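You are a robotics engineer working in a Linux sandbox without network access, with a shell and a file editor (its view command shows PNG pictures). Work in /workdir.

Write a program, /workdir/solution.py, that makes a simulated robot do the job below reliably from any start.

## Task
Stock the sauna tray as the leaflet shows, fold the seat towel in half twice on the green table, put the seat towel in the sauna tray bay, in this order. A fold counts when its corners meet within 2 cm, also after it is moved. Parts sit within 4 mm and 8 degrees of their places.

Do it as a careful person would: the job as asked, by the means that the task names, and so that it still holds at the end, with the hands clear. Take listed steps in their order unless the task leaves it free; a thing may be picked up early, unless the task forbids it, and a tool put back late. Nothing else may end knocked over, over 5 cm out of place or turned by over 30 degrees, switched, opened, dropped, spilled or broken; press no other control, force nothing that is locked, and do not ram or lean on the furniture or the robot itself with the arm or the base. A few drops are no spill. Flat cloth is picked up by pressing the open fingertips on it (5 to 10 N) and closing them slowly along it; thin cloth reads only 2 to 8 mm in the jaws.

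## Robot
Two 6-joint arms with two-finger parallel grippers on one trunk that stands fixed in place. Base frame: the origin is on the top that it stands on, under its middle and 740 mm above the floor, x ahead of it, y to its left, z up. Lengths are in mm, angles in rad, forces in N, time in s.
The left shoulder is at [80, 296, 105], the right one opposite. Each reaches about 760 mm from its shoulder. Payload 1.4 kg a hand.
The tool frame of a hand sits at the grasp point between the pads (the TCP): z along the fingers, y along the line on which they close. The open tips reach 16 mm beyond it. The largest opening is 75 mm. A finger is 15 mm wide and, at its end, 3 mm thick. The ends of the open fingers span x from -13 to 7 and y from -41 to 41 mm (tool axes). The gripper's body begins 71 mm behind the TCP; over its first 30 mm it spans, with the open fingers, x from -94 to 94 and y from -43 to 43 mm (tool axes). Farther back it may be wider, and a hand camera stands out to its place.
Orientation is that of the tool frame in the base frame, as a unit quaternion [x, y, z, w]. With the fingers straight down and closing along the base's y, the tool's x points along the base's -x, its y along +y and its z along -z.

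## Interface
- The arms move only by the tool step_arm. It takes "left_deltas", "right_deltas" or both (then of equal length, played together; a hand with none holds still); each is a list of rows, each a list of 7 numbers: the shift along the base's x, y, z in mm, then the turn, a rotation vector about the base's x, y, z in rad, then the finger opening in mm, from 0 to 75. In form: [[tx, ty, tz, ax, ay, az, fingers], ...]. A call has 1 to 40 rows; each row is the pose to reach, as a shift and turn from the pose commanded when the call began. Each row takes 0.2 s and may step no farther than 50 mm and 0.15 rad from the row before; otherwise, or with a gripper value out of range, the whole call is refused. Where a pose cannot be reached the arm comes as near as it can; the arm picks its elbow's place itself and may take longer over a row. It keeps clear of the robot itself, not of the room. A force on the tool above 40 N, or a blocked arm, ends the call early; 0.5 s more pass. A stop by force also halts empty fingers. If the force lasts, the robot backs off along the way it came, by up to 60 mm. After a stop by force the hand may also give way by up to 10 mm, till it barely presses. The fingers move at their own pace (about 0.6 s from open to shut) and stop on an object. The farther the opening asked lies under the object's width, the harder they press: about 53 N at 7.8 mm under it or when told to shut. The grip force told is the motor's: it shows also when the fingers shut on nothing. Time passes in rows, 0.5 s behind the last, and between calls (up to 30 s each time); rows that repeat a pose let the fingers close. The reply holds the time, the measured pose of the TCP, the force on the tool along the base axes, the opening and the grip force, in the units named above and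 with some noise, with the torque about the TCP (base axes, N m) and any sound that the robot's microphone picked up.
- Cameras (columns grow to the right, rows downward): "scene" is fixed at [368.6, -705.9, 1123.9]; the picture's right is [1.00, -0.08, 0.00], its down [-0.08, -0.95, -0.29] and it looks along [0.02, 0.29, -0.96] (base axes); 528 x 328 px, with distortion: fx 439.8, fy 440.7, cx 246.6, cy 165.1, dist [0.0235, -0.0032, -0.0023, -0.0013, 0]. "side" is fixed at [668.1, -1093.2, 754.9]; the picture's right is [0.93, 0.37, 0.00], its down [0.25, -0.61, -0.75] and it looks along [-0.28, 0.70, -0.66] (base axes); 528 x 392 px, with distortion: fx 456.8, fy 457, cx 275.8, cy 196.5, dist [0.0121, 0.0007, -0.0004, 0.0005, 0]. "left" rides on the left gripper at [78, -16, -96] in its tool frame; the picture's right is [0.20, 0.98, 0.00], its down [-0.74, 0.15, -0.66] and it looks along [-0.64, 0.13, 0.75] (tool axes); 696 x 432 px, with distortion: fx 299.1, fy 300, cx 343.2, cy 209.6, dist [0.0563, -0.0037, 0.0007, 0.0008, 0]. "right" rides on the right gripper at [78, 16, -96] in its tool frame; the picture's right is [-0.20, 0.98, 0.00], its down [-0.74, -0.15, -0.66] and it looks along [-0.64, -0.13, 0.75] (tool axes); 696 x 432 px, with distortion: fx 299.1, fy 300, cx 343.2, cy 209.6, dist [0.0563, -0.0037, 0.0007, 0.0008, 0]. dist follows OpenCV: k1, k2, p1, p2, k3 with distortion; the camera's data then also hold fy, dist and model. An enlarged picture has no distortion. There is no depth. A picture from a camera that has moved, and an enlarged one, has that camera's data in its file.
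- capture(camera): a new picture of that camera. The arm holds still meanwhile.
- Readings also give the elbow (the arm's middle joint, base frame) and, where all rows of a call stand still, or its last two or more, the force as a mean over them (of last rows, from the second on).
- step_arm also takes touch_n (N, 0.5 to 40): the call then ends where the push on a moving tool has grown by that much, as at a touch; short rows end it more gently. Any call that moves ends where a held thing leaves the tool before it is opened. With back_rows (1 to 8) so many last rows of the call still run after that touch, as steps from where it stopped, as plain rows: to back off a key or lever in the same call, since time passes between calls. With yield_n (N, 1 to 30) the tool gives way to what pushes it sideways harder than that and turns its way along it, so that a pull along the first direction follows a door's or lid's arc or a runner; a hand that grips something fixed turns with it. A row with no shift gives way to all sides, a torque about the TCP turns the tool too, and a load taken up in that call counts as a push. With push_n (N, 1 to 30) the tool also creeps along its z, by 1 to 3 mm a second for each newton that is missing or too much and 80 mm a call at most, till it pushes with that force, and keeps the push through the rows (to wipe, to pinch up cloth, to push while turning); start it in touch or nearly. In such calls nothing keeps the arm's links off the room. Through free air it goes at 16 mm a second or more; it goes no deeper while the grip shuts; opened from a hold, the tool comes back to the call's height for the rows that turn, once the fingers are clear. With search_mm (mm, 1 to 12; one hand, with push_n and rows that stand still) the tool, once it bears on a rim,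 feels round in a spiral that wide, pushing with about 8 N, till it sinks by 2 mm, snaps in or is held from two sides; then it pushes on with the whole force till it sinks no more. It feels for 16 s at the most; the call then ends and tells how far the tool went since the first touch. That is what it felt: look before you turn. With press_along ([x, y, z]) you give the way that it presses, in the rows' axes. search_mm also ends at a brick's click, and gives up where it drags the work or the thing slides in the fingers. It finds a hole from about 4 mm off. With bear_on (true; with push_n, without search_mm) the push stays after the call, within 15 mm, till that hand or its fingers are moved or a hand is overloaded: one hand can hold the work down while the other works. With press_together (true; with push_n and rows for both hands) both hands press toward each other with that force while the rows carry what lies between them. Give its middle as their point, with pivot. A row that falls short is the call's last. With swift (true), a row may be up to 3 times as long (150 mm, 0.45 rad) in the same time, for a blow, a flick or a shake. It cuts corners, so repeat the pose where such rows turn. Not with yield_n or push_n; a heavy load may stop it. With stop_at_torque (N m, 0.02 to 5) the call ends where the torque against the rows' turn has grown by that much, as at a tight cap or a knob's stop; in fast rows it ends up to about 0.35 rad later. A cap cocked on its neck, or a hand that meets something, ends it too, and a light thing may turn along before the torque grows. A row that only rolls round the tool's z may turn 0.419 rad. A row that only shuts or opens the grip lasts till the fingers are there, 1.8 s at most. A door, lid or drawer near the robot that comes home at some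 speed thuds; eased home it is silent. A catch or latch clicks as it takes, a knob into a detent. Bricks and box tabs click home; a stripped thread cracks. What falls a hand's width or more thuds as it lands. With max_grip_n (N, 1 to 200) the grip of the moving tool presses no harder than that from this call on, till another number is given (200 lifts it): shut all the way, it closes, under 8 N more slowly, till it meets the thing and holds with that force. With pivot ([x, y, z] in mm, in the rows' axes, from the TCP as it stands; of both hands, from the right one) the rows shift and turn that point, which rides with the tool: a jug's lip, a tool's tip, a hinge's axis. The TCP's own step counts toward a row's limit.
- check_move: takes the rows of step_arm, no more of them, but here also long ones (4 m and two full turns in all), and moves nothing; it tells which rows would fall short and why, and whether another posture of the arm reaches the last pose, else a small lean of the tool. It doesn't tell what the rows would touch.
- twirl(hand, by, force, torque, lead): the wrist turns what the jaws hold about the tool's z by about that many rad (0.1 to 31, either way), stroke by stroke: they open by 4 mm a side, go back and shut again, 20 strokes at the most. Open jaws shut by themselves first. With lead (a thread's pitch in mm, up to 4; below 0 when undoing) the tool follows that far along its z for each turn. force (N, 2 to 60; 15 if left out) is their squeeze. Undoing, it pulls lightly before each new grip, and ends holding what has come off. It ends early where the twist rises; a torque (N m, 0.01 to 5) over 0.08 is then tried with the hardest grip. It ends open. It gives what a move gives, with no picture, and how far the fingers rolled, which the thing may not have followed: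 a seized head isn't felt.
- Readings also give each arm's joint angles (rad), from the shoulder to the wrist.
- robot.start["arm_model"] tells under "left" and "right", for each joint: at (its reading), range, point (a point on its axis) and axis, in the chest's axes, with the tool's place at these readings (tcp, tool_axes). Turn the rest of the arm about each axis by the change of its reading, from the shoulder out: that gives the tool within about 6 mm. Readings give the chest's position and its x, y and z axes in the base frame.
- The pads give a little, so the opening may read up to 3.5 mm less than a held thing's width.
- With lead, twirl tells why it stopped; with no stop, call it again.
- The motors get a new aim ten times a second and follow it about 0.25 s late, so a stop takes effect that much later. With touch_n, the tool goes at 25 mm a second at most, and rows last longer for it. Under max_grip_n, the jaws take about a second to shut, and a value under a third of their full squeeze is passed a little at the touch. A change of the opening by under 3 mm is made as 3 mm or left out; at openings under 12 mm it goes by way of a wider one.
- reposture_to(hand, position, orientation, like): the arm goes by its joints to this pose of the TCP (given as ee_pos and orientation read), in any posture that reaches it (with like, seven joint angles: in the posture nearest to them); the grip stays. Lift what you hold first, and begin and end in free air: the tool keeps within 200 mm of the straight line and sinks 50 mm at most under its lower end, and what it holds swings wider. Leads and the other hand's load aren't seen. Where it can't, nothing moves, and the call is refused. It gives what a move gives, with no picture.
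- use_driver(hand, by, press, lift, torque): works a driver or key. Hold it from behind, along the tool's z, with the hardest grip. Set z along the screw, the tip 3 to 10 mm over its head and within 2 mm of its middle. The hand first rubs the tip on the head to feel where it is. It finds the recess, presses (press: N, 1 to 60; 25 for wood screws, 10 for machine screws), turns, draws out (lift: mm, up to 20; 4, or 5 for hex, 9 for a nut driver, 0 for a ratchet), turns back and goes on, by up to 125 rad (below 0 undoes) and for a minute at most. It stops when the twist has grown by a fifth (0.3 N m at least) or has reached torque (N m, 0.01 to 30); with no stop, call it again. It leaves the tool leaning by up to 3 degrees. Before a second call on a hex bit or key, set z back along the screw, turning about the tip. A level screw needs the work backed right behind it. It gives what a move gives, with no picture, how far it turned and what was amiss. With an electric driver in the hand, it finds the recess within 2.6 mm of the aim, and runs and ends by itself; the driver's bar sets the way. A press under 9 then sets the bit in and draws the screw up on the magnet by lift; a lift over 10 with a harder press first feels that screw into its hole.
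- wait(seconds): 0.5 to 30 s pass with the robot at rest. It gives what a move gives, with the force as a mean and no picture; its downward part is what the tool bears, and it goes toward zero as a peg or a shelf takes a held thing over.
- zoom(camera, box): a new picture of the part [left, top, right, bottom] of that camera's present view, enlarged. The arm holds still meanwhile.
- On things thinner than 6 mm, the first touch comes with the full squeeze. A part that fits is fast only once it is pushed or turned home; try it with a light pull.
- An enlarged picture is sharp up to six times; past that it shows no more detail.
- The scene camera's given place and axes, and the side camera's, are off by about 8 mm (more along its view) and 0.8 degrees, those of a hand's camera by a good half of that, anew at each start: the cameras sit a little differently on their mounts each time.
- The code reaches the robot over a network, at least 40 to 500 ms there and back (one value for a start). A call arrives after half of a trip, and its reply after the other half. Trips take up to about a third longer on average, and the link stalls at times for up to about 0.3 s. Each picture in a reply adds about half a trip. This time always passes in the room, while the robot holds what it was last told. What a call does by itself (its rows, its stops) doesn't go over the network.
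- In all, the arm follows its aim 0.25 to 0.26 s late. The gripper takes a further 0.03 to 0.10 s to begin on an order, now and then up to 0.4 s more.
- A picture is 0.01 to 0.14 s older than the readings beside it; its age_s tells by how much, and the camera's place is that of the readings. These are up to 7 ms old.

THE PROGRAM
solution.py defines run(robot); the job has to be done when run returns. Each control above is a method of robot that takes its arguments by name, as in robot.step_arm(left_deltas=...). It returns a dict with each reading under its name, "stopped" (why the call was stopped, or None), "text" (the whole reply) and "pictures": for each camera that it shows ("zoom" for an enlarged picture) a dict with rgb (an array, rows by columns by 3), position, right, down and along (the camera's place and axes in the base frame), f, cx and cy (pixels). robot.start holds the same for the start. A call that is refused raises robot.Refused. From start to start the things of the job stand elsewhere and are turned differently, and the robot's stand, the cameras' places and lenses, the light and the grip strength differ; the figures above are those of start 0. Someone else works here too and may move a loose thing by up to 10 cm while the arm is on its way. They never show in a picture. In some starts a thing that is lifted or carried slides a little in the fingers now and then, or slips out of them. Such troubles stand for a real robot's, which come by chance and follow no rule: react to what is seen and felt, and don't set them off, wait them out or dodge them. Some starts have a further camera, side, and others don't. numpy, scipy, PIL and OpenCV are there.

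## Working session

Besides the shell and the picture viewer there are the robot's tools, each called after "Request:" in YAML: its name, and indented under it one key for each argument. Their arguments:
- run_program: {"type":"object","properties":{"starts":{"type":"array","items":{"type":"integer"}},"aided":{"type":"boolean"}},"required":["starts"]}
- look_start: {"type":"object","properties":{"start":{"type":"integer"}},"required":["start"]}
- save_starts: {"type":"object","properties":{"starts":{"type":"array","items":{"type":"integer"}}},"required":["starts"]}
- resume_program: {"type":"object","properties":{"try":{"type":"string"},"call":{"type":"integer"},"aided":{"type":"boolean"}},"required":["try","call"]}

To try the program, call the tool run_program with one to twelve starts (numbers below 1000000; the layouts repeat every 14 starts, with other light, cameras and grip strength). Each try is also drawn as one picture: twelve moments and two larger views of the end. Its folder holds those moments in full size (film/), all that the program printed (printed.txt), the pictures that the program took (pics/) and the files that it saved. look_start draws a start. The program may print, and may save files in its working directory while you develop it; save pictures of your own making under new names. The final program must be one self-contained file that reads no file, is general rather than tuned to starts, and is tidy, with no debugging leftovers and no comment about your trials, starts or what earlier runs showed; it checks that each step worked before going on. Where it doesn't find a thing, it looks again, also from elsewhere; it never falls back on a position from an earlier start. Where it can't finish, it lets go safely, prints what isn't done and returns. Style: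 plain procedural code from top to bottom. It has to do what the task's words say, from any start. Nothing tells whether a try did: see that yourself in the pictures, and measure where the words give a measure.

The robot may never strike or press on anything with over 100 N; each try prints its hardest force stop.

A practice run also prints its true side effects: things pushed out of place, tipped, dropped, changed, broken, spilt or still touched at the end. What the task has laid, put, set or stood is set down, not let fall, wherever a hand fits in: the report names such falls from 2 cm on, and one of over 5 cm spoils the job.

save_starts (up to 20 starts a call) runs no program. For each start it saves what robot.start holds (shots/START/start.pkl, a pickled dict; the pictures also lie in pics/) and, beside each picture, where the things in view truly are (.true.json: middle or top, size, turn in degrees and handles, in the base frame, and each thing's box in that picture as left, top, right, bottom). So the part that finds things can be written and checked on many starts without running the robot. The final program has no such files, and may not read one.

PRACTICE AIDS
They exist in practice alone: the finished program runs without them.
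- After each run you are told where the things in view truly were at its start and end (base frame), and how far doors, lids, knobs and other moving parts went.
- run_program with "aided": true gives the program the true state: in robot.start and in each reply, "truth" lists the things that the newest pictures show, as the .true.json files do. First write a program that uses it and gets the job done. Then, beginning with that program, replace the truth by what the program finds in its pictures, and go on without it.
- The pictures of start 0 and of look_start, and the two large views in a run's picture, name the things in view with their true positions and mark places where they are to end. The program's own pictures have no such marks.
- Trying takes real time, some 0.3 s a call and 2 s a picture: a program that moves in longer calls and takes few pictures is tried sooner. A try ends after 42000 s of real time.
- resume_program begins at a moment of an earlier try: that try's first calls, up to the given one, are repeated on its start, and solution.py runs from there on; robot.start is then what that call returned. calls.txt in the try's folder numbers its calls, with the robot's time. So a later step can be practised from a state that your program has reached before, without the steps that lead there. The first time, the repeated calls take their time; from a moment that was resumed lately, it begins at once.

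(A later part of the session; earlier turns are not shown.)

```bash
cd /workdir && for r in 084 085 086 087 088; do for f in runs/${r}_start*/log.txt; do echo "== $(echo $f | cut -d/ -f2)"; grep -E "STACK" $f | sed 's/^ *//' | cut -c1-120; done; done
```

```text
== 084_start180
== 084_start181
446 t924 STACK fold1 top-bottom near 12 6 11 far 9 4 4
487 t1020 STACK fold2 -3 -3 3 | 6 1 7 | 5 1 13 | -8 0 26 max 14
511 t1072 STACK prepat -5 -1 9 | 7 0 14 | 6 3 20 | -8 -2 30 max 15
519 t1091 STACK bay -4 -2 9 | 7 1 14 | 5 2 20 | -8 -1 30 max 15
== 084_start185
459 t783 STACK fold1 top-bottom near 13 0 6 far 12 4 3
504 t865 STACK fold2 0 1 3 | 12 7 6 | -0 -3 14 | -12 -5 24 max 27
525 t903 STACK prepat 1 3 9 | 11 2 14 | 1 -2 20 | -12 -3 27 max 24
535 t922 STACK bay 0 3 9 | 11 2 14 | 1 -2 20 | -11 -3 26 max 22
== 084_start186
544 t849 STACK fold1 top-bottom near 12 2 8 far 13 3 2
587 t930 STACK fold2 3 5 3 | 13 9 6 | -2 -5 14 | -14 -8 24 max 32
593 t932 STACK fold2 3 5 3 | 13 9 6 | -2 -5 14 | -14 -8 24 max 32
598 t932 STACK fold2 3 5 3 | 13 9 6 | -2 -5 14 | -14 -8 24 max 32
603 t932 STACK fold2 3 5 3 | 13 9 6 | -2 -5 14 | -14 -8 24 max 32
== 084_start187
977 t1869 STACK fold1 top-bottom near 15 -4 10 far 9 3 1
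1024 t1956 STACK fold2 1 3 3 | 11 9 6 | 3 -7 14 | -15 -6 24 max 30
== 084_start189
394 t732 STACK fold1 top-bottom near 10 7 10 far 9 3 5
434 t816 STACK fold2 3 -1 3 | 12 3 7 | -4 -1 15 | -11 -1 28 max 23
== 084_start191
840 t1445 STACK fold1 top-bottom near 18 1 15 far 0 0 0
885 t1541 STACK fold2 8 6 3 | -4 -2 3 | 1 -4 14 | -6 -0 28 max 15
== 085_start188
443 t849 STACK fold1 top-bottom near 11 -3 8 far 13 5 4
485 t937 STACK fold2 -3 3 3 | 9 7 6 | 4 -6 10 | -10 -3 23 max 21
507 t980 STACK prepat -3 2 9 | 8 6 13 | 5 -4 15 | -10 -4 29 max 20
517 t998 STACK bay -2 2 9 | 8 6 12 | 5 -4 15 | -10 -3 28 max 20
== 085_start190
539 t1123 STACK fold1 top-bottom near 13 -3 3 far 0 0 0
584 t1226 STACK fold2 9 7 3 | -3 3 3 | 3 -6 12 | -9 -5 24 max 22
605 t1273 STACK prepat -2 7 9 | 8 7 13 | 4 -7 14 | -9 -6 26 max 21
614 t1292 STACK bay -3 7 9 | 8 7 13 | 3 -8 15 | -8 -6 25 max 21
== 085_start192
431 t856 STACK fold1 top-bottom near 13 -2 7 far 12 4 4
473 t951 STACK fold2 -2 3 3 | 8 7 6 | 4 -5 11 | -9 -5 25 max 20
494 t995 STACK prepat -2 2 9 | 6 3 15 | 5 -3 19 | -9 -1 26 max 15
503 t1014 STACK bay -2 2 9 | 7 3 14 | 4 -3 19 | -9 -1 26 max 16
== 085_start193
459 t875 STACK fold1 top-bottom near 15 3 10 far 8 3 5
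505 t964 STACK fold2 -2 1 3 | 8 3 8 | 1 -2 17 | -7 -2 29 max 16
526 t1007 STACK prepat -3 2 9 | 6 7 12 | -1 -5 18 | -2 -3 30 max 15
534 t1024 STACK bay -3 2 9 | 6 8 12 | -1 -6 18 | -3 -4 30 max 15
== 085_start194
526 t1118 STACK fold1 top-bottom near 12 3 12 far 9 0 5
569 t1210 STACK fold2 -2 4 3 | 7 4 8 | 4 -5 12 | -9 -2 27 max 17
592 t1258 STACK prepat -4 2 9 | 5 2 14 | 5 -2 19 | -6 -2 30 max 12
601 t1276 STACK bay -4 2 9 | 5 2 14 | 5 -2 19 | -6 -2 30 max 12
== 085_start200
477 t883 STACK fold1 top-bottom near 9 2 5 far 11 4 1
525 t981 STACK fold2 -3 1 3 | 8 4 5 | 5 -3 13 | -9 -2 25 max 18
546 t1026 STACK prepat 6 1 9 | -2 11 9 | 5 -3 17 | -9 -9 25 max 21
555 t1044 STACK bay 5 1 9 | -2 11 9 | 5 -3 17 | -8 -8 25 max 20
== 085_start201
894 t1980 STACK fold1 top-bottom near 17 -5 9 far 8 3 4
938 t2082 STACK fold2 -1 4 3 | 9 7 8 | 0 -6 8 | -8 -5 24 max 22
960 t2131 STACK prepat -4 1 9 | 0 -6 12 | 8 9 13 | -3 -4 27 max 17
969 t2151 STACK bay -4 1 9 | -0 -6 12 | 7 9 13 | -3 -4 27 max 17
== 086_start196
== 086_start197
488 t906 STACK fold1 top-bottom near 11 4 15 far 7 -1 5
532 t992 STACK fold2 -2 1 3 | 5 -1 8 | 8 -0 13 | -11 1 27 max 19
553 t1035 STACK prepat -3 2 9 | 4 -3 14 | 8 3 19 | -8 -2 32 max 17
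562 t1053 STACK bay -4 2 9 | 4 -2 14 | 8 3 19 | -8 -2 30 max 17
== 086_start203
397 t732 STACK fold1 top-bottom near 9 3 7 far 9 -0 6
442 t824 STACK fold2 -5 -1 3 | 4 -2 8 | 7 1 13 | -7 2 26 max 14
464 t866 STACK prepat -5 3 9 | 4 -3 14 | 8 1 19 | -6 -1 29 max 14
473 t884 STACK bay -5 3 9 | 4 -2 14 | 7 1 19 | -5 -2 29 max 13
== 086_start205
452 t864 STACK fold1 top-bottom near 16 0 17 far 8 -0 3
498 t961 STACK fold2 -3 3 3 | 5 1 7 | 5 -2 13 | -8 -2 26 max 13
521 t1008 STACK prepat -3 3 9 | 4 2 14 | 5 -1 19 | -6 -3 29 max 12
530 t1026 STACK bay -3 3 9 | 4 2 14 | 5 -2 19 | -7 -4 29 max 13
== 086_start207
420 t719 STACK fold1 top-bottom near 11 9 12 far 8 5 1
466 t804 STACK fold2 -6 -6 3 | 2 -1 5 | 6 6 14 | -2 1 27 max 17
487 t842 STACK prepat -9 5 9 | 7 1 10 | 8 6 19 | -6 -11 26 max 21
496 t859 STACK bay -9 5 9 | 7 1 10 | 8 6 19 | -6 -11 26 max 21
== 086_start208
618 t1074 STACK fold1 top-bottom near 9 2 11 far 8 5 3
661 t1152 STACK fold2 -1 -2 3 | 3 -8 6 | 9 6 18 | -11 4 27 max 21
682 t1190 STACK prepat 1 -0 9 | 2 -4 13 | 11 4 36 | -14 0 57 max 26
692 t1207 STACK bay -2 1 9 | -5 -9 12 | 15 8 21 | -8 -1 41 max 27
== 086_start215
== 087_start198
403 t786 STACK fold1 top-bottom near 9 3 8 far 8 1 5
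445 t874 STACK fold2 -2 -4 3 | 4 -2 8 | 7 3 16 | -8 3 25 max 15
466 t917 STACK prepat 5 -3 9 | -6 6 9 | 8 0 22 | -7 -3 39 max 15
475 t936 STACK bay 6 -3 9 | -7 7 9 | 8 -1 21 | -7 -3 35 max 17
== 087_start199
434 t915 STACK fold1 top-bottom near 11 2 4 far 11 5 2
478 t1017 STACK fold2 -4 -3 3 | 6 0 6 | 6 1 13 | -8 1 25 max 14
500 t1065 STACK prepat -8 -3 9 | 6 -0 12 | 9 3 18 | -7 0 28 max 17
509 t1085 STACK bay -7 -3 9 | 6 -1 12 | 8 3 18 | -7 1 28 max 17
== 087_start202
428 t896 STACK fold1 top-bottom near 11 -1 7 far 11 -2 5
472 t995 STACK fold2 -3 3 3 | 6 1 8 | 4 -2 13 | -8 -2 25 max 14
496 t1045 STACK prepat -3 3 9 | 6 2 15 | 4 -1 20 | -7 -4 29 max 14
504 t1063 STACK bay -4 2 9 | 6 2 14 | 4 -1 20 | -6 -3 27 max 13
== 087_start210
594 t1194 STACK fold1 top-bottom near 16 -5 14 far 11 2 5
637 t1292 STACK fold2 -1 1 3 | 10 3 8 | 1 -4 12 | -9 -0 27 max 19
661 t1342 STACK prepat -2 3 9 | 9 8 13 | 0 -6 14 | -7 -5 27 max 20
669 t1361 STACK bay -3 3 9 | 9 8 13 | 0 -5 14 | -7 -5 27 max 20
== 087_start229
755 t1279 STACK fold1 top-bottom near 5 3 7 far 8 4 3
798 t1362 STACK fold2 0 -1 3 | 4 -1 8 | 6 2 15 | -10 -0 27 max 16
821 t1403 STACK prepat -1 1 9 | 3 -1 15 | 6 2 21 | -8 -2 30 max 14
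831 t1421 STACK bay -1 -0 9 | 3 -1 15 | 6 3 21 | -7 -1 29 max 13
== 087_start243
484 t950 STACK fold1 top-bottom near 10 -1 7 far 10 2 5
530 t1048 STACK fold2 -2 1 3 | 6 2 8 | 6 -1 13 | -10 -2 22 max 16
554 t1098 STACK prepat -5 -0 9 | 6 0 14 | 7 3 22 | -8 -3 28 max 16
563 t1117 STACK bay -5 -0 9 | 6 -0 14 | 6 3 22 | -7 -2 27 max 13
== 088_start195
409 t921 STACK fold1 top-bottom near 14 3 5 far 0 0 0
451 t1026 STACK fold2 6 2 3 | -5 -1 3 | 6 -1 14 | -6 -0 23 max 12
472 t1077 STACK prepat -7 -3 9 | 6 2 12 | 7 2 19 | -6 -1 27 max 15
480 t1096 STACK bay -7 -3 9 | 6 2 12 | 7 2 19 | -6 -1 26 max 15
== 088_start206
411 t880 STACK fold1 top-bottom near 10 7 12 far 9 1 3
454 t982 STACK fold2 -3 -2 3 | 6 -2 7 | 8 3 14 | -10 2 31 max 18
477 t1034 STACK prepat -4 -1 9 | 5 -2 14 | 8 4 18 | -9 -1 35 max 18
487 t1056 STACK bay -4 -1 9 | 5 -2 14 | 9 4 18 | -10 -1 34 max 19
== 088_start211
415 t900 STACK fold1 top-bottom near 12 6 12 far 8 4 3
460 t1002 STACK fold2 -3 -3 3 | 5 -1 7 | 8 2 13 | -9 1 29 max 17
481 t1049 STACK prepat -5 -1 9 | 6 -1 14 | 8 3 21 | -8 -1 35 max 17
490 t1070 STACK bay -6 -1 9 | 6 -0 14 | 8 2 21 | -8 -1 33 max 16
== 088_start214
424 t1052 STACK fold1 top-bottom near 13 3 7 far 12 4 3
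472 t1187 STACK fold2 -5 -2 3 | 8 2 6 | 5 -2 14 | -8 2 26 max 15
493 t1242 STACK prepat -6 -4 9 | 8 1 10 | 5 1 20 | -7 1 32 max 14
502 t1264 STACK bay 8 1 9 | -5 -4 9 | 4 1 20 | -7 2 31 max 15
== 088_start219
471 t1027 STACK fold1 top-bottom near 11 0 4 far 11 -1 1
516 t1130 STACK fold2 -3 1 3 | 7 -1 6 | 5 -1 16 | -8 1 28 max 15
537 t1181 STACK prepat -7 -0 9 | 7 1 12 | 5 1 21 | -5 -2 29 max 14
546 t1201 STACK bay -7 -0 9 | 7 1 12 | 4 1 20 | -4 -2 29 max 14
== 088_start221
403 t913 STACK fold1 top-bottom near 12 6 10 far 9 0 6
447 t1018 STACK fold2 -3 -1 3 | 6 -0 8 | 7 0 13 | -10 1 26 max 17
468 t1068 STACK prepat -4 -1 9 | 5 -2 14 | 7 3 21 | -8 -1 32 max 15
478 t1092 STACK bay -4 -1 9 | 4 -2 14 | 7 3 20 | -8 -0 30 max 15
== 088_start222
819 t1834 STACK fold1 top-bottom near 14 -6 13 far 10 2 6
861 t1931 STACK fold2 -3 -0 3 | 6 2 8 | 6 -1 13 | -9 -1 25 max 16
882 t1981 STACK prepat -4 0 9 | 4 3 13 | 6 -2 17 | -6 -2 32 max 13
891 t2000 STACK bay -5 1 9 | 4 3 13 | 6 -2 17 | -6 -1 31 max 12
== 088_start224
807 t1924 STACK fold1 top-bottom near 7 1 4 far 8 -3 6
852 t2032 STACK fold2 -0 1 3 | 5 -2 8 | 4 -1 20 | -9 2 22 max 15
873 t2084 STACK prepat -2 -0 9 | 5 4 15 | 4 -4 23 | -6 -1 29 max 12
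881 t2105 STACK bay -2 -0 9 | 5 4 14 | 4 -4 23 | -6 -1 28 max 12
== 088_start257
743 t1610 STACK fold1 top-bottom near 16 3 13 far 9 5 3
788 t1714 STACK fold2 -1 0 3 | 6 5 4 | 3 -1 15 | -9 -4 28 max 17
811 t1765 STACK prepat 8 -0 9 | -4 10 9 | 3 -3 20 | -7 -7 26 max 17
819 t1784 STACK bay 8 0 9 | -5 10 9 | 3 -3 20 | -7 -6 25 max 16
```

```bash
cd /workdir && ls runs/090_start321/pics | grep png | tail -32 | tr '\n' ' '; echo; tail -130 runs/090_start321/calls.txt | grep -v step_arm | cut -c1-140; cat dev/mont.py | head -30; sed -n 1,60p dev/load.py
```

```text
337_left.png 340_left.png 342_left.png 345_left.png 347_left.png 350_left.png 359_scene.png 360_zoom.png 363_right.png 368_left.png 387_right.png 418_scene.png 419_zoom.png 422_left.png 435_right.png 451_left.png 452_right.png 454_left.png 455_right.png 464_scene.png 465_zoom.png 469_left.png 479_right.png 493_right.png 495_right.png 499_right.png 506_scene.png 507_zoom.png 508_scene.png 509_zoom.png 513_right.png 533_zoom.png 
370 791.5 s capture
371 792.2 s zoom
374 799.3 s capture
387 824.0 s capture
402 860.2 s capture
403 860.9 s capture
405 865.3 s capture
406 866.1 s capture
414 887.1 s capture
415 887.9 s zoom
419 896.4 s capture
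429 922.9 s capture
442 952.9 s capture
444 956.6 s capture
448 964.0 s capture
455 984.0 s capture
456 984.8 s zoom
457 985.5 s capture
458 986.2 s zoom
462 998.8 s capture
481 1049.0 s zoom
import sys,cv2,numpy as np
def mont(ims,cols,w,out,labels=None):
    r=[]
    h=int(w*ims[0].shape[0]/ims[0].shape[1])
    for i,im in enumerate(ims):
        s=min(w/im.shape[1],h/im.shape[0])
        x=cv2.resize(im,None,fx=s,fy=s,interpolation=cv2.INTER_CUBIC if s>1 else cv2.INTER_AREA)
        c=np.zeros((h,w,3),np.uint8); x=x[:h,:w]
        if x.ndim==2: x=cv2.cvtColor(x,cv2.COLOR_GRAY2BGR)
        c[:x.shape[0],:x.shape[1]]=x
        if labels: cv2.putText(c,str(labels[i]),(4,16),0,.5,(0,255,255),1)
        r.append(c)
    while len(r)%cols: r.append(r[0]*0)
    cv2.imwrite(out,np.vstack([np.hstack(r[i:i+cols]) for i in range(0,len(r),cols)]))
if __name__=='__main__':
    import os
    fs=sys.argv[4:]
    mont([cv2.imread(f) for f in fs],int(sys.argv[2]),int(sys.argv[3]),sys.argv[1],[os.path.basename(f)[:-4] for f in fs])
import glob,pickle,sys,json,time
sys.path.insert(0,'/workdir/dev')
for _f in sorted(glob.glob('/workdir/dev/src/*.py')): exec(compile(open(_f).read(),_f,'exec'))
from mont import mont
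np.set_printoptions(precision=2,suppress=True,linewidth=170)
NAMES={'pumice stone':'pumice stone','nail brush':'nail brush','soap':'tar soap bar','sand timer':'sauna sand timer','tar bottle':'tar shampoo bottle','birch bottle':'birch scent bottle','honey bottle':'sauna honey bottle','lotion bottle':'lotion bottle'}
TRUE_TRAY=shift(502,-502,0)@turn(2,-np.pi/4)
def true_pose(t):
    return shift(*t['centre'])@turn(2,np.radians(t['yaw']))@turn(0,-np.radians(t['tilt']))@shift(0,0,-t['size'][2]/2)
def bgr(v): return np.clip(v.rgb[:,:,::-1],0,255).astype(np.uint8).copy()
def dots(im,u,c=(0,0,255),r=1):
    for p in np.reshape(u,(-1,2)):
        if abs(p).max()<5000: cv2.circle(im,(int(p[0]*16),int(p[1]*16)),r*12,c,-1,cv2.LINE_AA,4)
def pic(r): return list(r['pictures'].values())[0]
DATA=sorted(glob.glob('/workdir/runs/009_*/log.pkl'))
def truth_job(s):
    S=pickle.load(open(f'/workdir/shots/{s}/start.pkl','rb'));tr={}
    for f in glob.glob(f'/workdir/shots/{s}/**/*.true.json',recursive=True):
        d=json.load(open(f));tr.update({t['name']:t for t in (d if isinstance(d,list) else d['things'])})
    job=SimpleNamespace(reading=S,arms={},poses={},fixtures={},tray=TRUE_TRAY,rng=np.random.default_rng(0),truth=tr)
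    for h in SIDE: job.arms[h]=SimpleNamespace(errors=np.zeros(15),mount=inv(links(h,joints_now(job,h))[3])@make_view(S['pictures'][h]).pose,opening=75.)
    job.fixtures.update(trunk=solid(np.eye(4),(110,110,110),55),mast=solid(np.eye(4),(60,60,2000),30))
    for hand in SIDE: job.fixtures[hand + " foot"] = solid(shift(*arm_foot(hand)[:2], 0), (72, 230, 68))
    job.fixtures['wall']=solid(shift(332,332,-100)@turn(2,-np.pi/4)@shift(0,200,0),(4000,400,2000))
    lf=tr.get('leaflet',{'centre':[730,-230],'yaw':-45});job.leaflet=shift(*lf['centre'][:2],0)@turn(2,np.radians(lf['yaw']))@shift(0,-96.5,0)@turn(0,LEAFLET_LEAN)
    job.fixtures['leaflet']=solid(job.leaflet@shift(0,40,-30),LEAFLET.size+[0,80,30])
    job.stocked=[];job.barred=[];job.hints=[];job.load=None;job.towel=solid(shift(*tr['seat towel']['centre'][:2],0),(190,190,55),95)
    job.table=apply(shift(375,-191,0)@turn(2,-np.pi/4),np.array([[-640,-340,0],[640,-340,0],[640,340,0],[-640,340,0.]]))[:,:2]
    for n in PARTS:
        if NAMES[n] in tr: job.poses[n]=true_pose(tr[NAMES[n]])
    return job
class Replay:
    """Gives the recorded replies of a try in order."""
    class Refused(Exception): pass
    def __init__(s,folder,at=0):
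        s.folder='/workdir/runs/'+folder; s.rec=pickle.load(open(s.folder+'/rec.pkl','rb')); s.start=s.rec['start']; s.i=at
        s.files={int(f.split('/')[-1].split('_')[0]):f for f in glob.glob(s.folder+'/pics/*.png')}
        mine=[i+1 for i,c in enumerate(s.rec['calls']) if c[2]['pictures']]
        s.file=dict(zip(mine,[s.files[k] for k in sorted(s.files) if k>0][-len(mine):]))
        s.looks={e[1]:e for e in s.rec['events'] if e[0]=='look'}
    def reply(s,n):
        r=dict(s.rec['calls'][n-1][2]); r['pictures']={c:dict(p,rgb=cv2.imread(s.file[n])[:,:,::-1]) for c,p in r['pictures'].items()}
        return r
    def __getattr__(s,name):
        def call(**kw):
            s.i+=1
            if s.i>len(s.rec['calls']) or s.rec['calls'][s.i-1][0]!=name: raise EOFError((s.i,name))
            return s.reply(s.i)
        return call
    def view(s,n):
        e=s.looks[n]; k=min(s.file); g=make_view(pic(s.reply(k+('scene','left','right').index(e[2])))).green
        v=make_view(pic(s.reply(n)),g) if k<3 else make_view(pic(s.reply(n)))
        pass; v.pose=e[3]; v.scale=e[4]; v.call=n; v.camera=e[2]
        v.hidden=np.unpackbits(e[5])[:v.hidden.size].reshape(v.hidden.shape)
        st=[q for q in s.rec['states'] if q[0]<=n]; tray=pickle.loads(s.rec['states'][st[-1]]).get('tray') if st else None
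        if tray is not None: v.bay=bay_pixels(v,tray)
        return v
    def truth(s,n): return {t['name']:t for t in s.rec['calls'][n-1][2].get('truth') or []}
    def job(s,n):
        """The job as last saved at or before call n, with the readings of call n."""
```

```bash
cd /workdir && P=runs/090_start321/pics; python dev/mont.py tmp/m.png 3 560 $P/454_left.png $P/465_zoom.png $P/469_left.png $P/479_right.png $P/493_right.png $P/499_right.png $P/507_zoom.png $P/513_right.png $P/533_zoom.png
```

```text
(no output)
```

View /workdir/tmp/m.png

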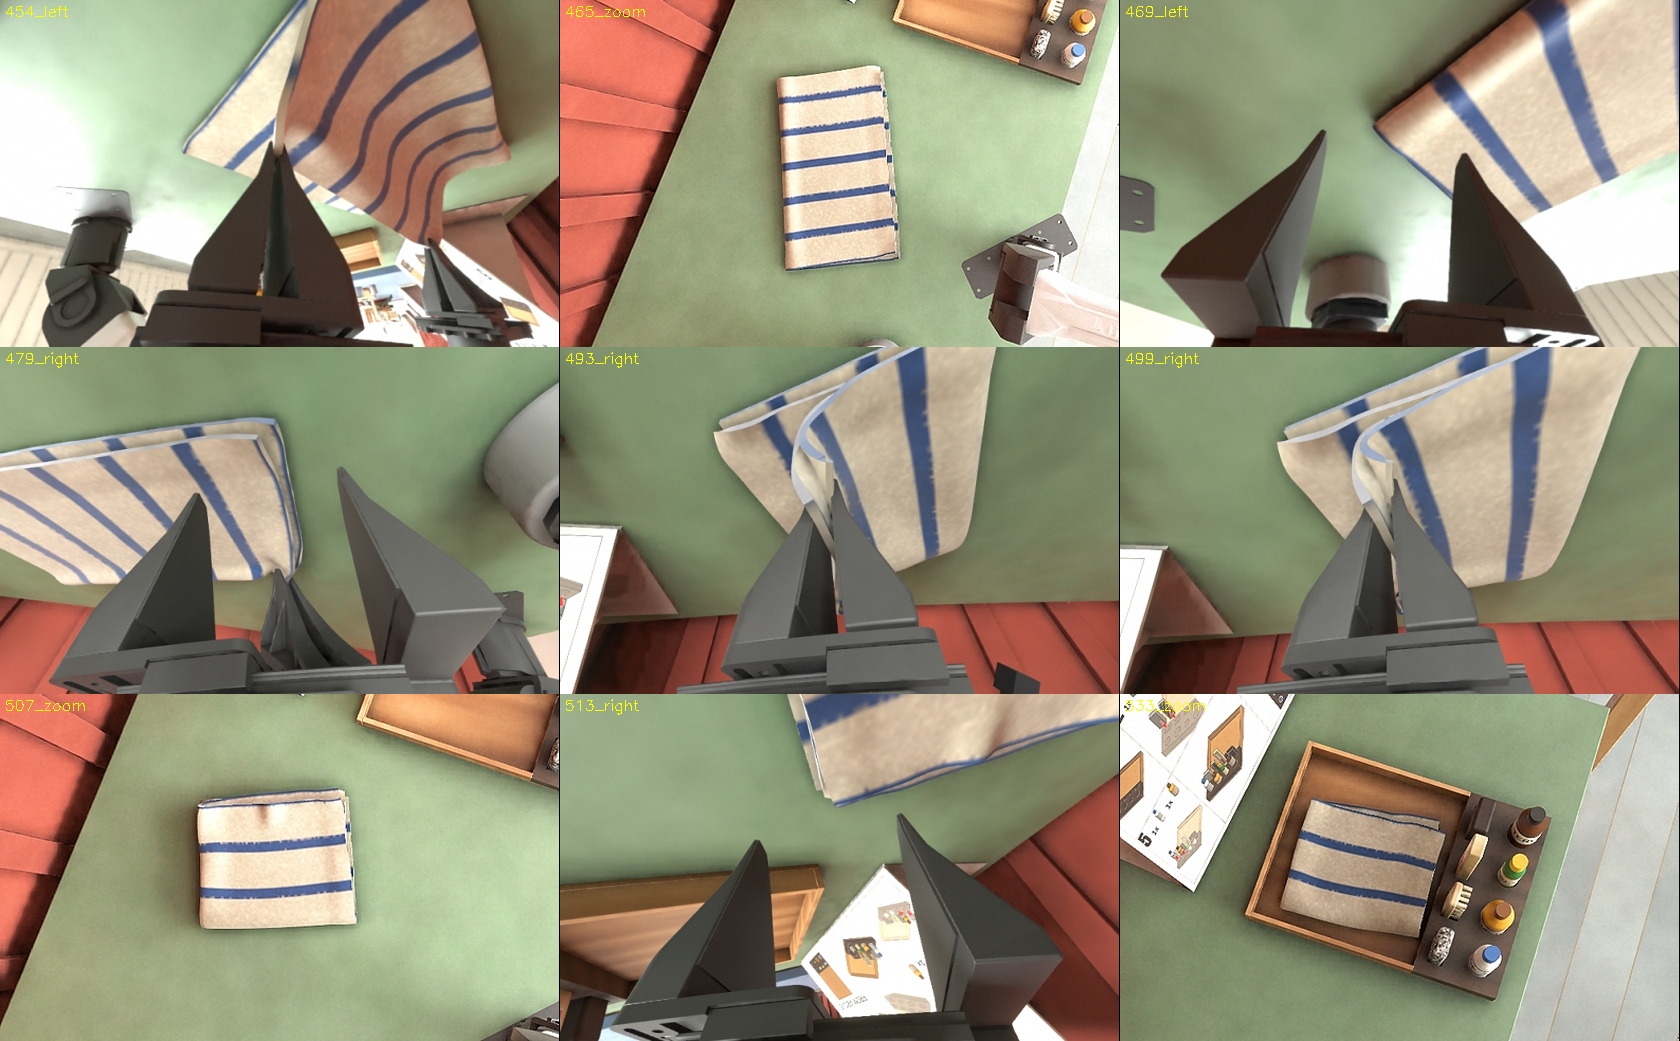

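```bash
cd /workdir && f=runs/088_start206/log.txt; n=$(grep -n "STACK fold1" $f | head -1 | cut -d: -f1); sed -n "$((n-75)),$((n+2))p" $f | cut -c1-190
```

```text
369 t792  corner 204 40 square 92 runs [92 88] true#0 err 1.2 1.7 2.0
369 t792 PINCH
370 t794   step l 4 d -1.5 -2.4 -31.3 at 198 42 32 F 0 0 0 gap 51.0 0.0  
371 t796   step l 1 d 1.5 0.5 -0.4 at 199 42 31 F 1 -0 0 gap 51.0 0.1  
372 t798   step l 8 d 0.0 0.0 0.0 at 199 43 17 F -2 -2 10 gap 51.0 0.1 {'push_n': 7} 
373 t800   step l 4 d 0.0 0.0 0.0 at 199 43 17 F -1 0 9 gap 51.0 0.0 {'push_n': 7} 
374 t803   step l 9 d 13.7 -10.2 -0.2 at 212 35 17 F -1 2 5 gap 12.0 0.0 {'push_n': 7} 
375 t804   step l 3 d 4.6 -3.4 1.0 at 218 31 17 F -2 2 5 gap 3.6 8.3 {'max_grip_n': 200} 
376 t806   step l 1 d 0.0 0.0 0.0 at 219 31 17 F -2 1 6 gap 2.5 51.4 {'max_grip_n': 40} 
377 t807   step l 1 d 0.0 0.0 0.0 at 219 31 17 F -1 1 4 gap 2.5 50.7 {'max_grip_n': 200} 
377 t807 PINCHED left 2.5 1.5 2.1 -0.9 yaw -127 lean 9
378 t807 TOOK left [0] -5 0 4 gap 2.5
378 t807 TAKE_TIP right
379 t813   step r 20 d 471.9 194.5 -186.2 at 307 -362 149 F 2 -1 -0 gap 75.0 0.1  
380 t815   step r 3 d -16.1 92.2 -27.1 at 290 -268 120 F 1 -1 0 gap 75.0 0.1  
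381 t816   step r 3 d 0.5 -0.6 -58.1 at 288 -268 62 F -1 -1 0 gap 75.0 0.0  
382 t816  outline r382 246 TRUE 226 24 13 | 289 -283 3 | 490 -221 28 | 416 98 23 open 0.56
382 t816 CLOSER
382 t816  corner 290 -278 square 90 runs [68 50] true#1 err 0.6 5.1 2.0
382 t816 PINCH
383 t819   step r 4 d -5.0 3.1 -32.1 at 284 -265 30 F 0 0 1 gap 51.0 0.0  
384 t822   step r 8 d 0.0 0.0 0.0 at 283 -265 17 F 1 -2 12 gap 51.0 0.1 {'push_n': 7} 
385 t824   step r 4 d 0.0 0.0 0.0 at 284 -265 17 F -1 -2 7 gap 51.0 0.0 {'push_n': 7} 
386 t826   step r 9 d 15.2 7.1 -0.3 at 296 -256 16 F -1 -1 7 gap 12.8 0.2 {'push_n': 7} 
387 t828   step r 3 d 5.1 2.3 0.9 at 302 -254 17 F -2 -1 4 gap 3.6 16.0 {'max_grip_n': 200} 
388 t830   step r 1 d 0.0 0.0 0.0 at 302 -254 17 F -2 -1 5 gap 2.7 50.3 {'max_grip_n': 40} 
389 t831   step r 1 d 0.0 0.0 0.0 at 302 -254 17 F -2 -0 4 gap 2.7 50.9 {'max_grip_n': 200} 
389 t831 PINCHED right 2.7 -2.1 1.9 -0.4 yaw -64 lean 9
390 t831 TOOK right [1] -16 -1 13 gap 2.7
391 t837   step l 20 d 29.9 11.5 382.1 at 245 41 393 F 0 1 -2 gap 2.5 50.8  
391 t837   step r 20 d 31.6 4.7 376.7 at 332 -251 389 F 0 0 1 gap 2.5 51.2  
392 t838   step l 1 d 3.4 1.3 27.2 at 248 44 419 F 0 1 -1 gap 2.3 50.8  
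392 t838   step r 1 d 0.6 1.9 24.7 at 334 -250 414 F -0 -0 -1 gap 2.5 51.2  
393 t843   step l 20 d -91.0 -186.1 4.2 at 160 -143 427 F 0 2 -2 gap 2.3 50.5  
393 t843   step r 20 d 72.2 -63.9 -0.2 at 407 -312 415 F -1 0 -2 gap 2.5 50.9  
394 t845   step l 4 d -16.8 -41.8 -3.4 at 146 -184 422 F 0 2 -2 gap 2.3 50.7  
394 t845   step r 4 d 9.0 -10.5 -1.2 at 414 -322 411 F 0 -0 1 gap 2.5 50.8  
395 t850   step l 20 d 54.7 205.1 -119.4 at 200 17 307 F 1 -1 1 gap 2.5 50.5  
395 t850   step r 20 d 60.9 202.3 -112.6 at 475 -122 301 F 0 1 0 gap 2.5 51.2  
396 t853   step l 9 d 49.5 99.9 -98.2 at 252 116 207 F 2 -2 0 gap 2.3 50.8  
396 t853   step r 9 d 49.7 98.2 -93.6 at 522 -25 208 F -4 -0 -2 gap 2.5 51.0  
397 t853  outline l397 663 TRUE 258 113 203 | 534 -20 203 | 459 -239 3 | 150 -121 3 open 0.67
397 t853  corner 146 -119 square 90 runs [182 132] true#3 err -3.9 2.5 2.0
397 t853  corner 568 -189 BLUNT 62 runs [60 12] true#2 err 108.7 50.0 2.0
398 t853  outline r398 328 TRUE 258 113 203 | 534 -20 203 | 459 -239 3 | 150 -121 3 open 0.67
398 t853  corner 504 -120 BLUNT 60 runs [12 72] true#2 err 45.3 119.0 2.0
398 t853  corner 504 -120 BLUNT 60 runs [12 72] true#2 err 45.3 119.0 2.0
399 t858   step l 12 d -69.9 -133.3 -108.0 at 181 -18 100 F 1 0 -0 gap 2.3 51.1  
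399 t858   step r 12 d -65.0 -131.6 -108.8 at 462 -151 103 F -1 1 0 gap 2.5 51.3  
400 t858  outline l400 724 TRUE 191 -23 94 | 471 -151 88 | 459 -239 3 | 150 -121 3 open 0.57
400 t858  corner 147 -118 square 87 runs [154  70] true#3 err -2.8 2.8 2.0
400 t858  corner 592 -281 BLUNT 31 runs [ 32 144] true#2 err 132.5 -42.0 2.0
401 t858  outline r401 339 TRUE 191 -23 94 | 471 -151 88 | 459 -239 3 | 150 -121 3 open 0.57
401 t858  corner 373 -206 BLUNT 81 runs [ 12 102] true#2 err -85.5 33.2 2.0
401 t858  corner 459 -238 square 93 runs [90 90] true#2 err -0.0 1.5 2.0
402 t863   step l 11 d -9.2 -83.1 -52.6 at 172 -98 48 F 1 1 0 gap 2.5 51.2  
402 t863   step r 11 d -2.7 -74.5 -55.5 at 456 -227 44 F -0 1 -1 gap 2.5 51.2  
403 t864   step l 3 d 0.4 -3.1 -13.4 at 172 -103 35 F 1 1 1 gap 2.5 50.8  
403 t864   step r 3 d 3.0 0.3 -10.2 at 459 -227 36 F 1 1 -0 gap 2.5 50.6  
404 t864 GRIP right [1 2] -12 -3 14 | -5 -21 29 gap 2.5
404 t864 LET_DOWN
405 t867   step l 4 d -19.3 -5.0 6.1 at 148 -106 38 F -0 1 -0 gap 44.5 0.0  
405 t867   step r 4 d -4.2 -19.0 6.2 at 459 -247 39 F 1 0 -2 gap 44.1 0.1  
406 t869   step l 5 d -1.2 4.6 66.5 at 147 -102 103 F 0 -1 0 gap 44.5 0.1  
406 t869   step r 5 d -6.6 -1.8 67.8 at 454 -250 106 F 0 0 -1 gap 44.1 0.1  
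406 t869 INSPECT_FOLD
407 t873   step l 12 d 18.9 302.7 181.9 at 167 200 290 F -0 1 1 gap 44.5 0.0  
408 t878   step r 20 d -369.6 -426.6 153.7 at 82 -676 260 F 0 0 -1 gap 44.1 0.0  
409 t880   step r 9 d -251.0 120.1 71.6 at -167 -558 333 F 1 -0 -1 gap 44.1 0.1  
411 t880  outline s411 534 TRUE 163 -119 15 | 468 -243 6 | 459 -240 3 | 151 -121 3 open 0.52
411 t880  corner 224 69 square 84 runs [220 220] true#0 err 60.7 187.6 -5.0
411 t880  corner 158 -117 square 96 runs [208 220] true#0 err -4.8 1.5 -5.0
411 t880  corner 538 -57 square 86 runs [216 220] true#1 err 70.1 186.4 4.0
411 t880  corner 476 -240 square 89 runs [220 214] true#1 err 7.7 2.8 4.0
411 t880 SIDES 338 340 197 194
411 t880 STACK fold1 top-bottom near 10 7 12 far 9 1 3
411 t880 SECOND_FOLD
411 t880 TAKE_TIP left
```

```bash
cd /workdir && sed -n 1,200p dev/src/40_arms.py; sed -n 60,80p dev/load.py
```

```text
# ---------------------------------------------------------------- the real arms and their cameras

class Trouble(Exception):
    """A step did not work."""


# A step also fails when a picture or a plan leaves nothing to reckon with.
SETBACKS = (Trouble, ValueError, LookupError, cv2.error)

# An arm's errors: offsets of its six joints, a shift of its foot, and a shift and turn of its camera about the fingers.
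ERROR_SPREAD = np.repeat([0.012, 0.04, 4, 0.6, 0.005], 3)
MID_POSTURE = np.array([-0.2, 0.07, 1.73, 1.34, 1.57, -0.2])


def foot_shift(hand, errors):
    """The foot's shift, reckoned so that the joints' offsets leave the tool in place in the middle of its reach."""
    drift = links(hand, MID_POSTURE + errors[:6])[3] - links(hand, MID_POSTURE)[3]
    return shift(*errors[6:9] - drift[:3, 3])


def true_links(job, hand, q):
    errors = job.arms[hand].errors
    return foot_shift(hand, errors) @ np.array(links(hand, q + errors[:6]))


def joints_for(job, hand, T):
    """The joint readings at which the tool truly has this pose."""
    errors = job.arms[hand].errors
    return inverse_kinematics(hand, inv(foot_shift(hand, errors)) @ T) - errors[:6]


def joints_now(job, hand):
    return np.delete(job.reading[hand + "_joint angles"], 2)


def tool_now(job, hand):
    return true_links(job, hand, joints_now(job, hand))[3]


def mount(job, hand):
    return to_pose(job.arms[hand].errors[9:]) @ job.arms[hand].mount


def gap(job, hand):
    return job.reading[hand + "_finger_gap"]


def holding(job):
    """Whether the right hand's opening still fits the part that it took."""
    return job.load is not None and job.load.width - 6 < gap(job, "right") < job.load.width + 3


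def body_now(job, hand):
    """The convex pieces of an arm as it stands."""
    *arm, tool = true_links(job, hand, joints_now(job, hand))
    pieces = [moved(T, balls) for T, balls in zip(arm, LINK_SPHERES)] + [moved(shift(*arm_foot(hand)), FOOT_SPHERES)]
    return [moved(tool, balls) for balls in hand_spheres(hand, gap(job, hand))] + pieces


def play(job, paths, openings=None, **options):
    """Run paths of joint readings, one row for each posture. Gives why they were stopped, if they were."""
    count = len(next(iter(paths.values())))
    for first in range(0, count, 20):
        rows = {}
        for hand, path in paths.items():
            start, poses = links(hand, joints_now(job, hand))[3], links(hand, path[first:first + 20])[3]
            fingers = np.broadcast_to((openings or {}).get(hand, job.arms[hand].opening), count)[first:first + 20]
            rows[hand] = np.c_[poses[:, :3, 3] - start[:3, 3], to_vector(poses @ inv(start))[:, 3:], fingers]
            job.arms[hand].opening = fingers[-1]
        lead = int(max(max(norm(row[0, :3]) / 48, norm(row[0, 3:6]) / 0.14) for row in rows.values()))
        ramp = np.c_[np.outer(np.arange(1, lead + 1) / (lead + 1), np.ones(6)), np.ones(lead)]
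        deltas = {hand + "_deltas": np.vstack([ramp * row[0], row]).tolist() for hand, row in rows.items()}
        try:
            job.reading = job.robot.step_arm(**deltas, **options)
        except job.robot.Refused as refusal:
            raise Trouble(f"the robot refused a move ({refusal})") from None
        if job.load and not holding(job):
            raise Trouble(f"the {job.load.name} slipped in the fingers")
        if job.reading["stopped"]:
            return job.reading["stopped"]
    return None


def paced(paths, step):
    """The paths in as many even rows as it takes for no tool to go faster than step in a row."""
    length = 0
    for hand, path in paths.items():
        poses = links(hand, path)[3]
        moves = to_vector(inv(poses[:-1]) @ poses[1:])
        turns = np.maximum(norm(moves[:, 3:], axis=1), 0.7 * abs(np.diff(path, axis=0)).max(1))
        length = np.maximum(length, np.maximum(norm(moves[:, :3], axis=1), 320 * turns) + 1e-6)
    along = np.r_[0, np.cumsum(length)]
    at = np.linspace(0, along[-1], int(along[-1] / step) + 2)[1:]
    return {hand: np.stack([np.interp(at, along, joint) for joint in path.T], 1) for hand, path in paths.items()}


def in_reach(path):
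    return np.maximum(joint_room(path), joint_room(path + [0, 0, 0.2, 0, 0, 0])) > -0.02


def reachable(job, hand, poses):
    """The joint path through these tool poses."""
    path = joints_for(job, hand, poses)
    if not in_reach(path).all():
        raise Trouble(f"the {hand} hand can't reach along its way")
    return path


def straight(job, hand, *goals):
    """The joint path that takes the tool along straight lines through these poses."""
    corners = [tool_now(job, hand), *goals]
    return reachable(job, hand, np.vstack([blend(a, b, 12) for a, b in zip(corners, corners[1:])]))


def follow(job, paths, step=30, openings=None):
    """Go along joint paths on which nothing should be met."""
    stopped = play(job, paced(paths, step), openings)
    if stopped:
        raise Trouble(f"the arm {stopped.split(';')[0]}")
    for hand, path in paths.items():
        if norm((true_links(job, hand, path[-1])[3] - tool_now(job, hand))[:3, 3]) > 30:
            raise Trouble(f"the {hand} arm fell short of its goal")


def settle(job, hand, goal, tolerance=0.8, tries=4):
    """Make up for the joints' friction till the tool stands at the goal."""
    for _ in range(tries):
        error = to_vector(inv(goal) @ tool_now(job, hand))
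        if max(norm(error[:3]), 80 * norm(error[3:])) < tolerance:
            break
        follow(job, {hand: straight(job, hand, goal)}, 15)


def set_fingers(job, hand, openings, **options):
    openings = np.atleast_1d(openings)
    return play(job, {hand: np.tile(joints_now(job, hand), (len(openings), 1))}, {hand: openings}, **options)


def look(job, camera, points=None):
    """A view from a camera, enlarged on the points if there are any, with its true pose and the robot masked out."""
    whole = job.cameras[camera]
    if points is None:
        view = make_view(job.robot.capture(camera=camera)["pictures"][camera], whole.green)
    else:
        whole.pose = job.scene_pose if camera == "scene" else tool_now(job, camera) @ mount(job, camera)
        pixels = np.clip(project(whole, points), 0, whole.size)
        half = whole.size / 2 * np.clip((np.ptp(pixels, axis=0) / whole.size).max(), 1 / 6, 1)
        middle = np.clip((pixels.min(0) + pixels.max(0)) / 2, half, whole.size - half)
        box = np.clip(np.r_[middle - half, middle + half], 0, np.tile(whole.size, 2)).tolist()
        view = make_view(job.robot.zoom(camera=camera, box=box)["pictures"]["zoom"], whole.green)
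    view.pose = job.scene_pose if camera == "scene" else tool_now(job, camera) @ mount(job, camera)
    if points is not None:
        view.scale = view.lens[0, 0] / norm(np.mean(points, 0) - view.pose[:3, 3])
    directions = unit(grid(*[(-1, 0, 1)] * 3))
    for hand in SIDE:
        pieces = body_now(job, hand)
        for balls in pieces[:5] if hand == camera else pieces:
            margin = 1.5 if hand == camera else 10
            hide(view, (balls[:, None, :3] + (balls[:, None, 3:] + margin) * directions).reshape(-1, 3))
    if job.tray is not None:
        view.bay = bay_pixels(view, job.tray)
    return view
        """The job as last saved at or before call n, with the readings of call n."""
        key=[k for k in s.rec['states'] if k[0]<=n][-1]
        job=SimpleNamespace(**pickle.loads(s.rec['states'][key])); job.robot=s; s.i=n
        job.reading=([s.start]+[c[2] for c in s.rec['calls'][:n] if 'left_ee_pos' in c[2]])[-1]
        for hand in SIDE: job.fixtures[hand + " foot"] = solid(shift(*arm_foot(hand)[:2], 0), (72, 230, 68))
        k=min(s.file); job.cameras={c:make_view(pic(s.reply(i+k))) for i,c in enumerate(('scene','left','right'))}
        return job
    def overlay(s,n):
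        v=s.view(n); im=bgr(v)
        for e in s.rec['events']:
            if e[0]=='locate' and e[1]==n:
                th={'tray':TRAY,'leaflet':LEAFLET,**PARTS}[e[2]]
                dots(im,project(v,apply(e[3],outline(v,th,e[3])[::3,:3])),(255,255,0))
                dots(im,project(v,apply(e[5].pose,outline(v,th,e[5].pose)[:,:3])),(0,0,255))
            if e[0]=='tray' and e[1]==n: dots(im,project(v,apply(e[2],TRAY.edges[:,:3])),(0,255,0))
        cv2.drawContours(im,cv2.findContours(v.hidden,cv2.RETR_LIST,cv2.CHAIN_APPROX_NONE)[0],-1,(255,0,255),1)
        return im
def draw_solids(im,v,job):
    for t in solids_but(job):
        P=project(v,apply(inv(t.inverse),grid([-1,1],[-1,1],[-1,1])*np.minimum(t.half,[900,900,3000])))
        if t.half[2]>500: P=project(v,apply(inv(t.inverse),grid([-1,1],[-1,1],[0,1])*[min(t.half[0],600),t.half[1],100]-[0,0,inv(t.inverse)[2,3]]))
```

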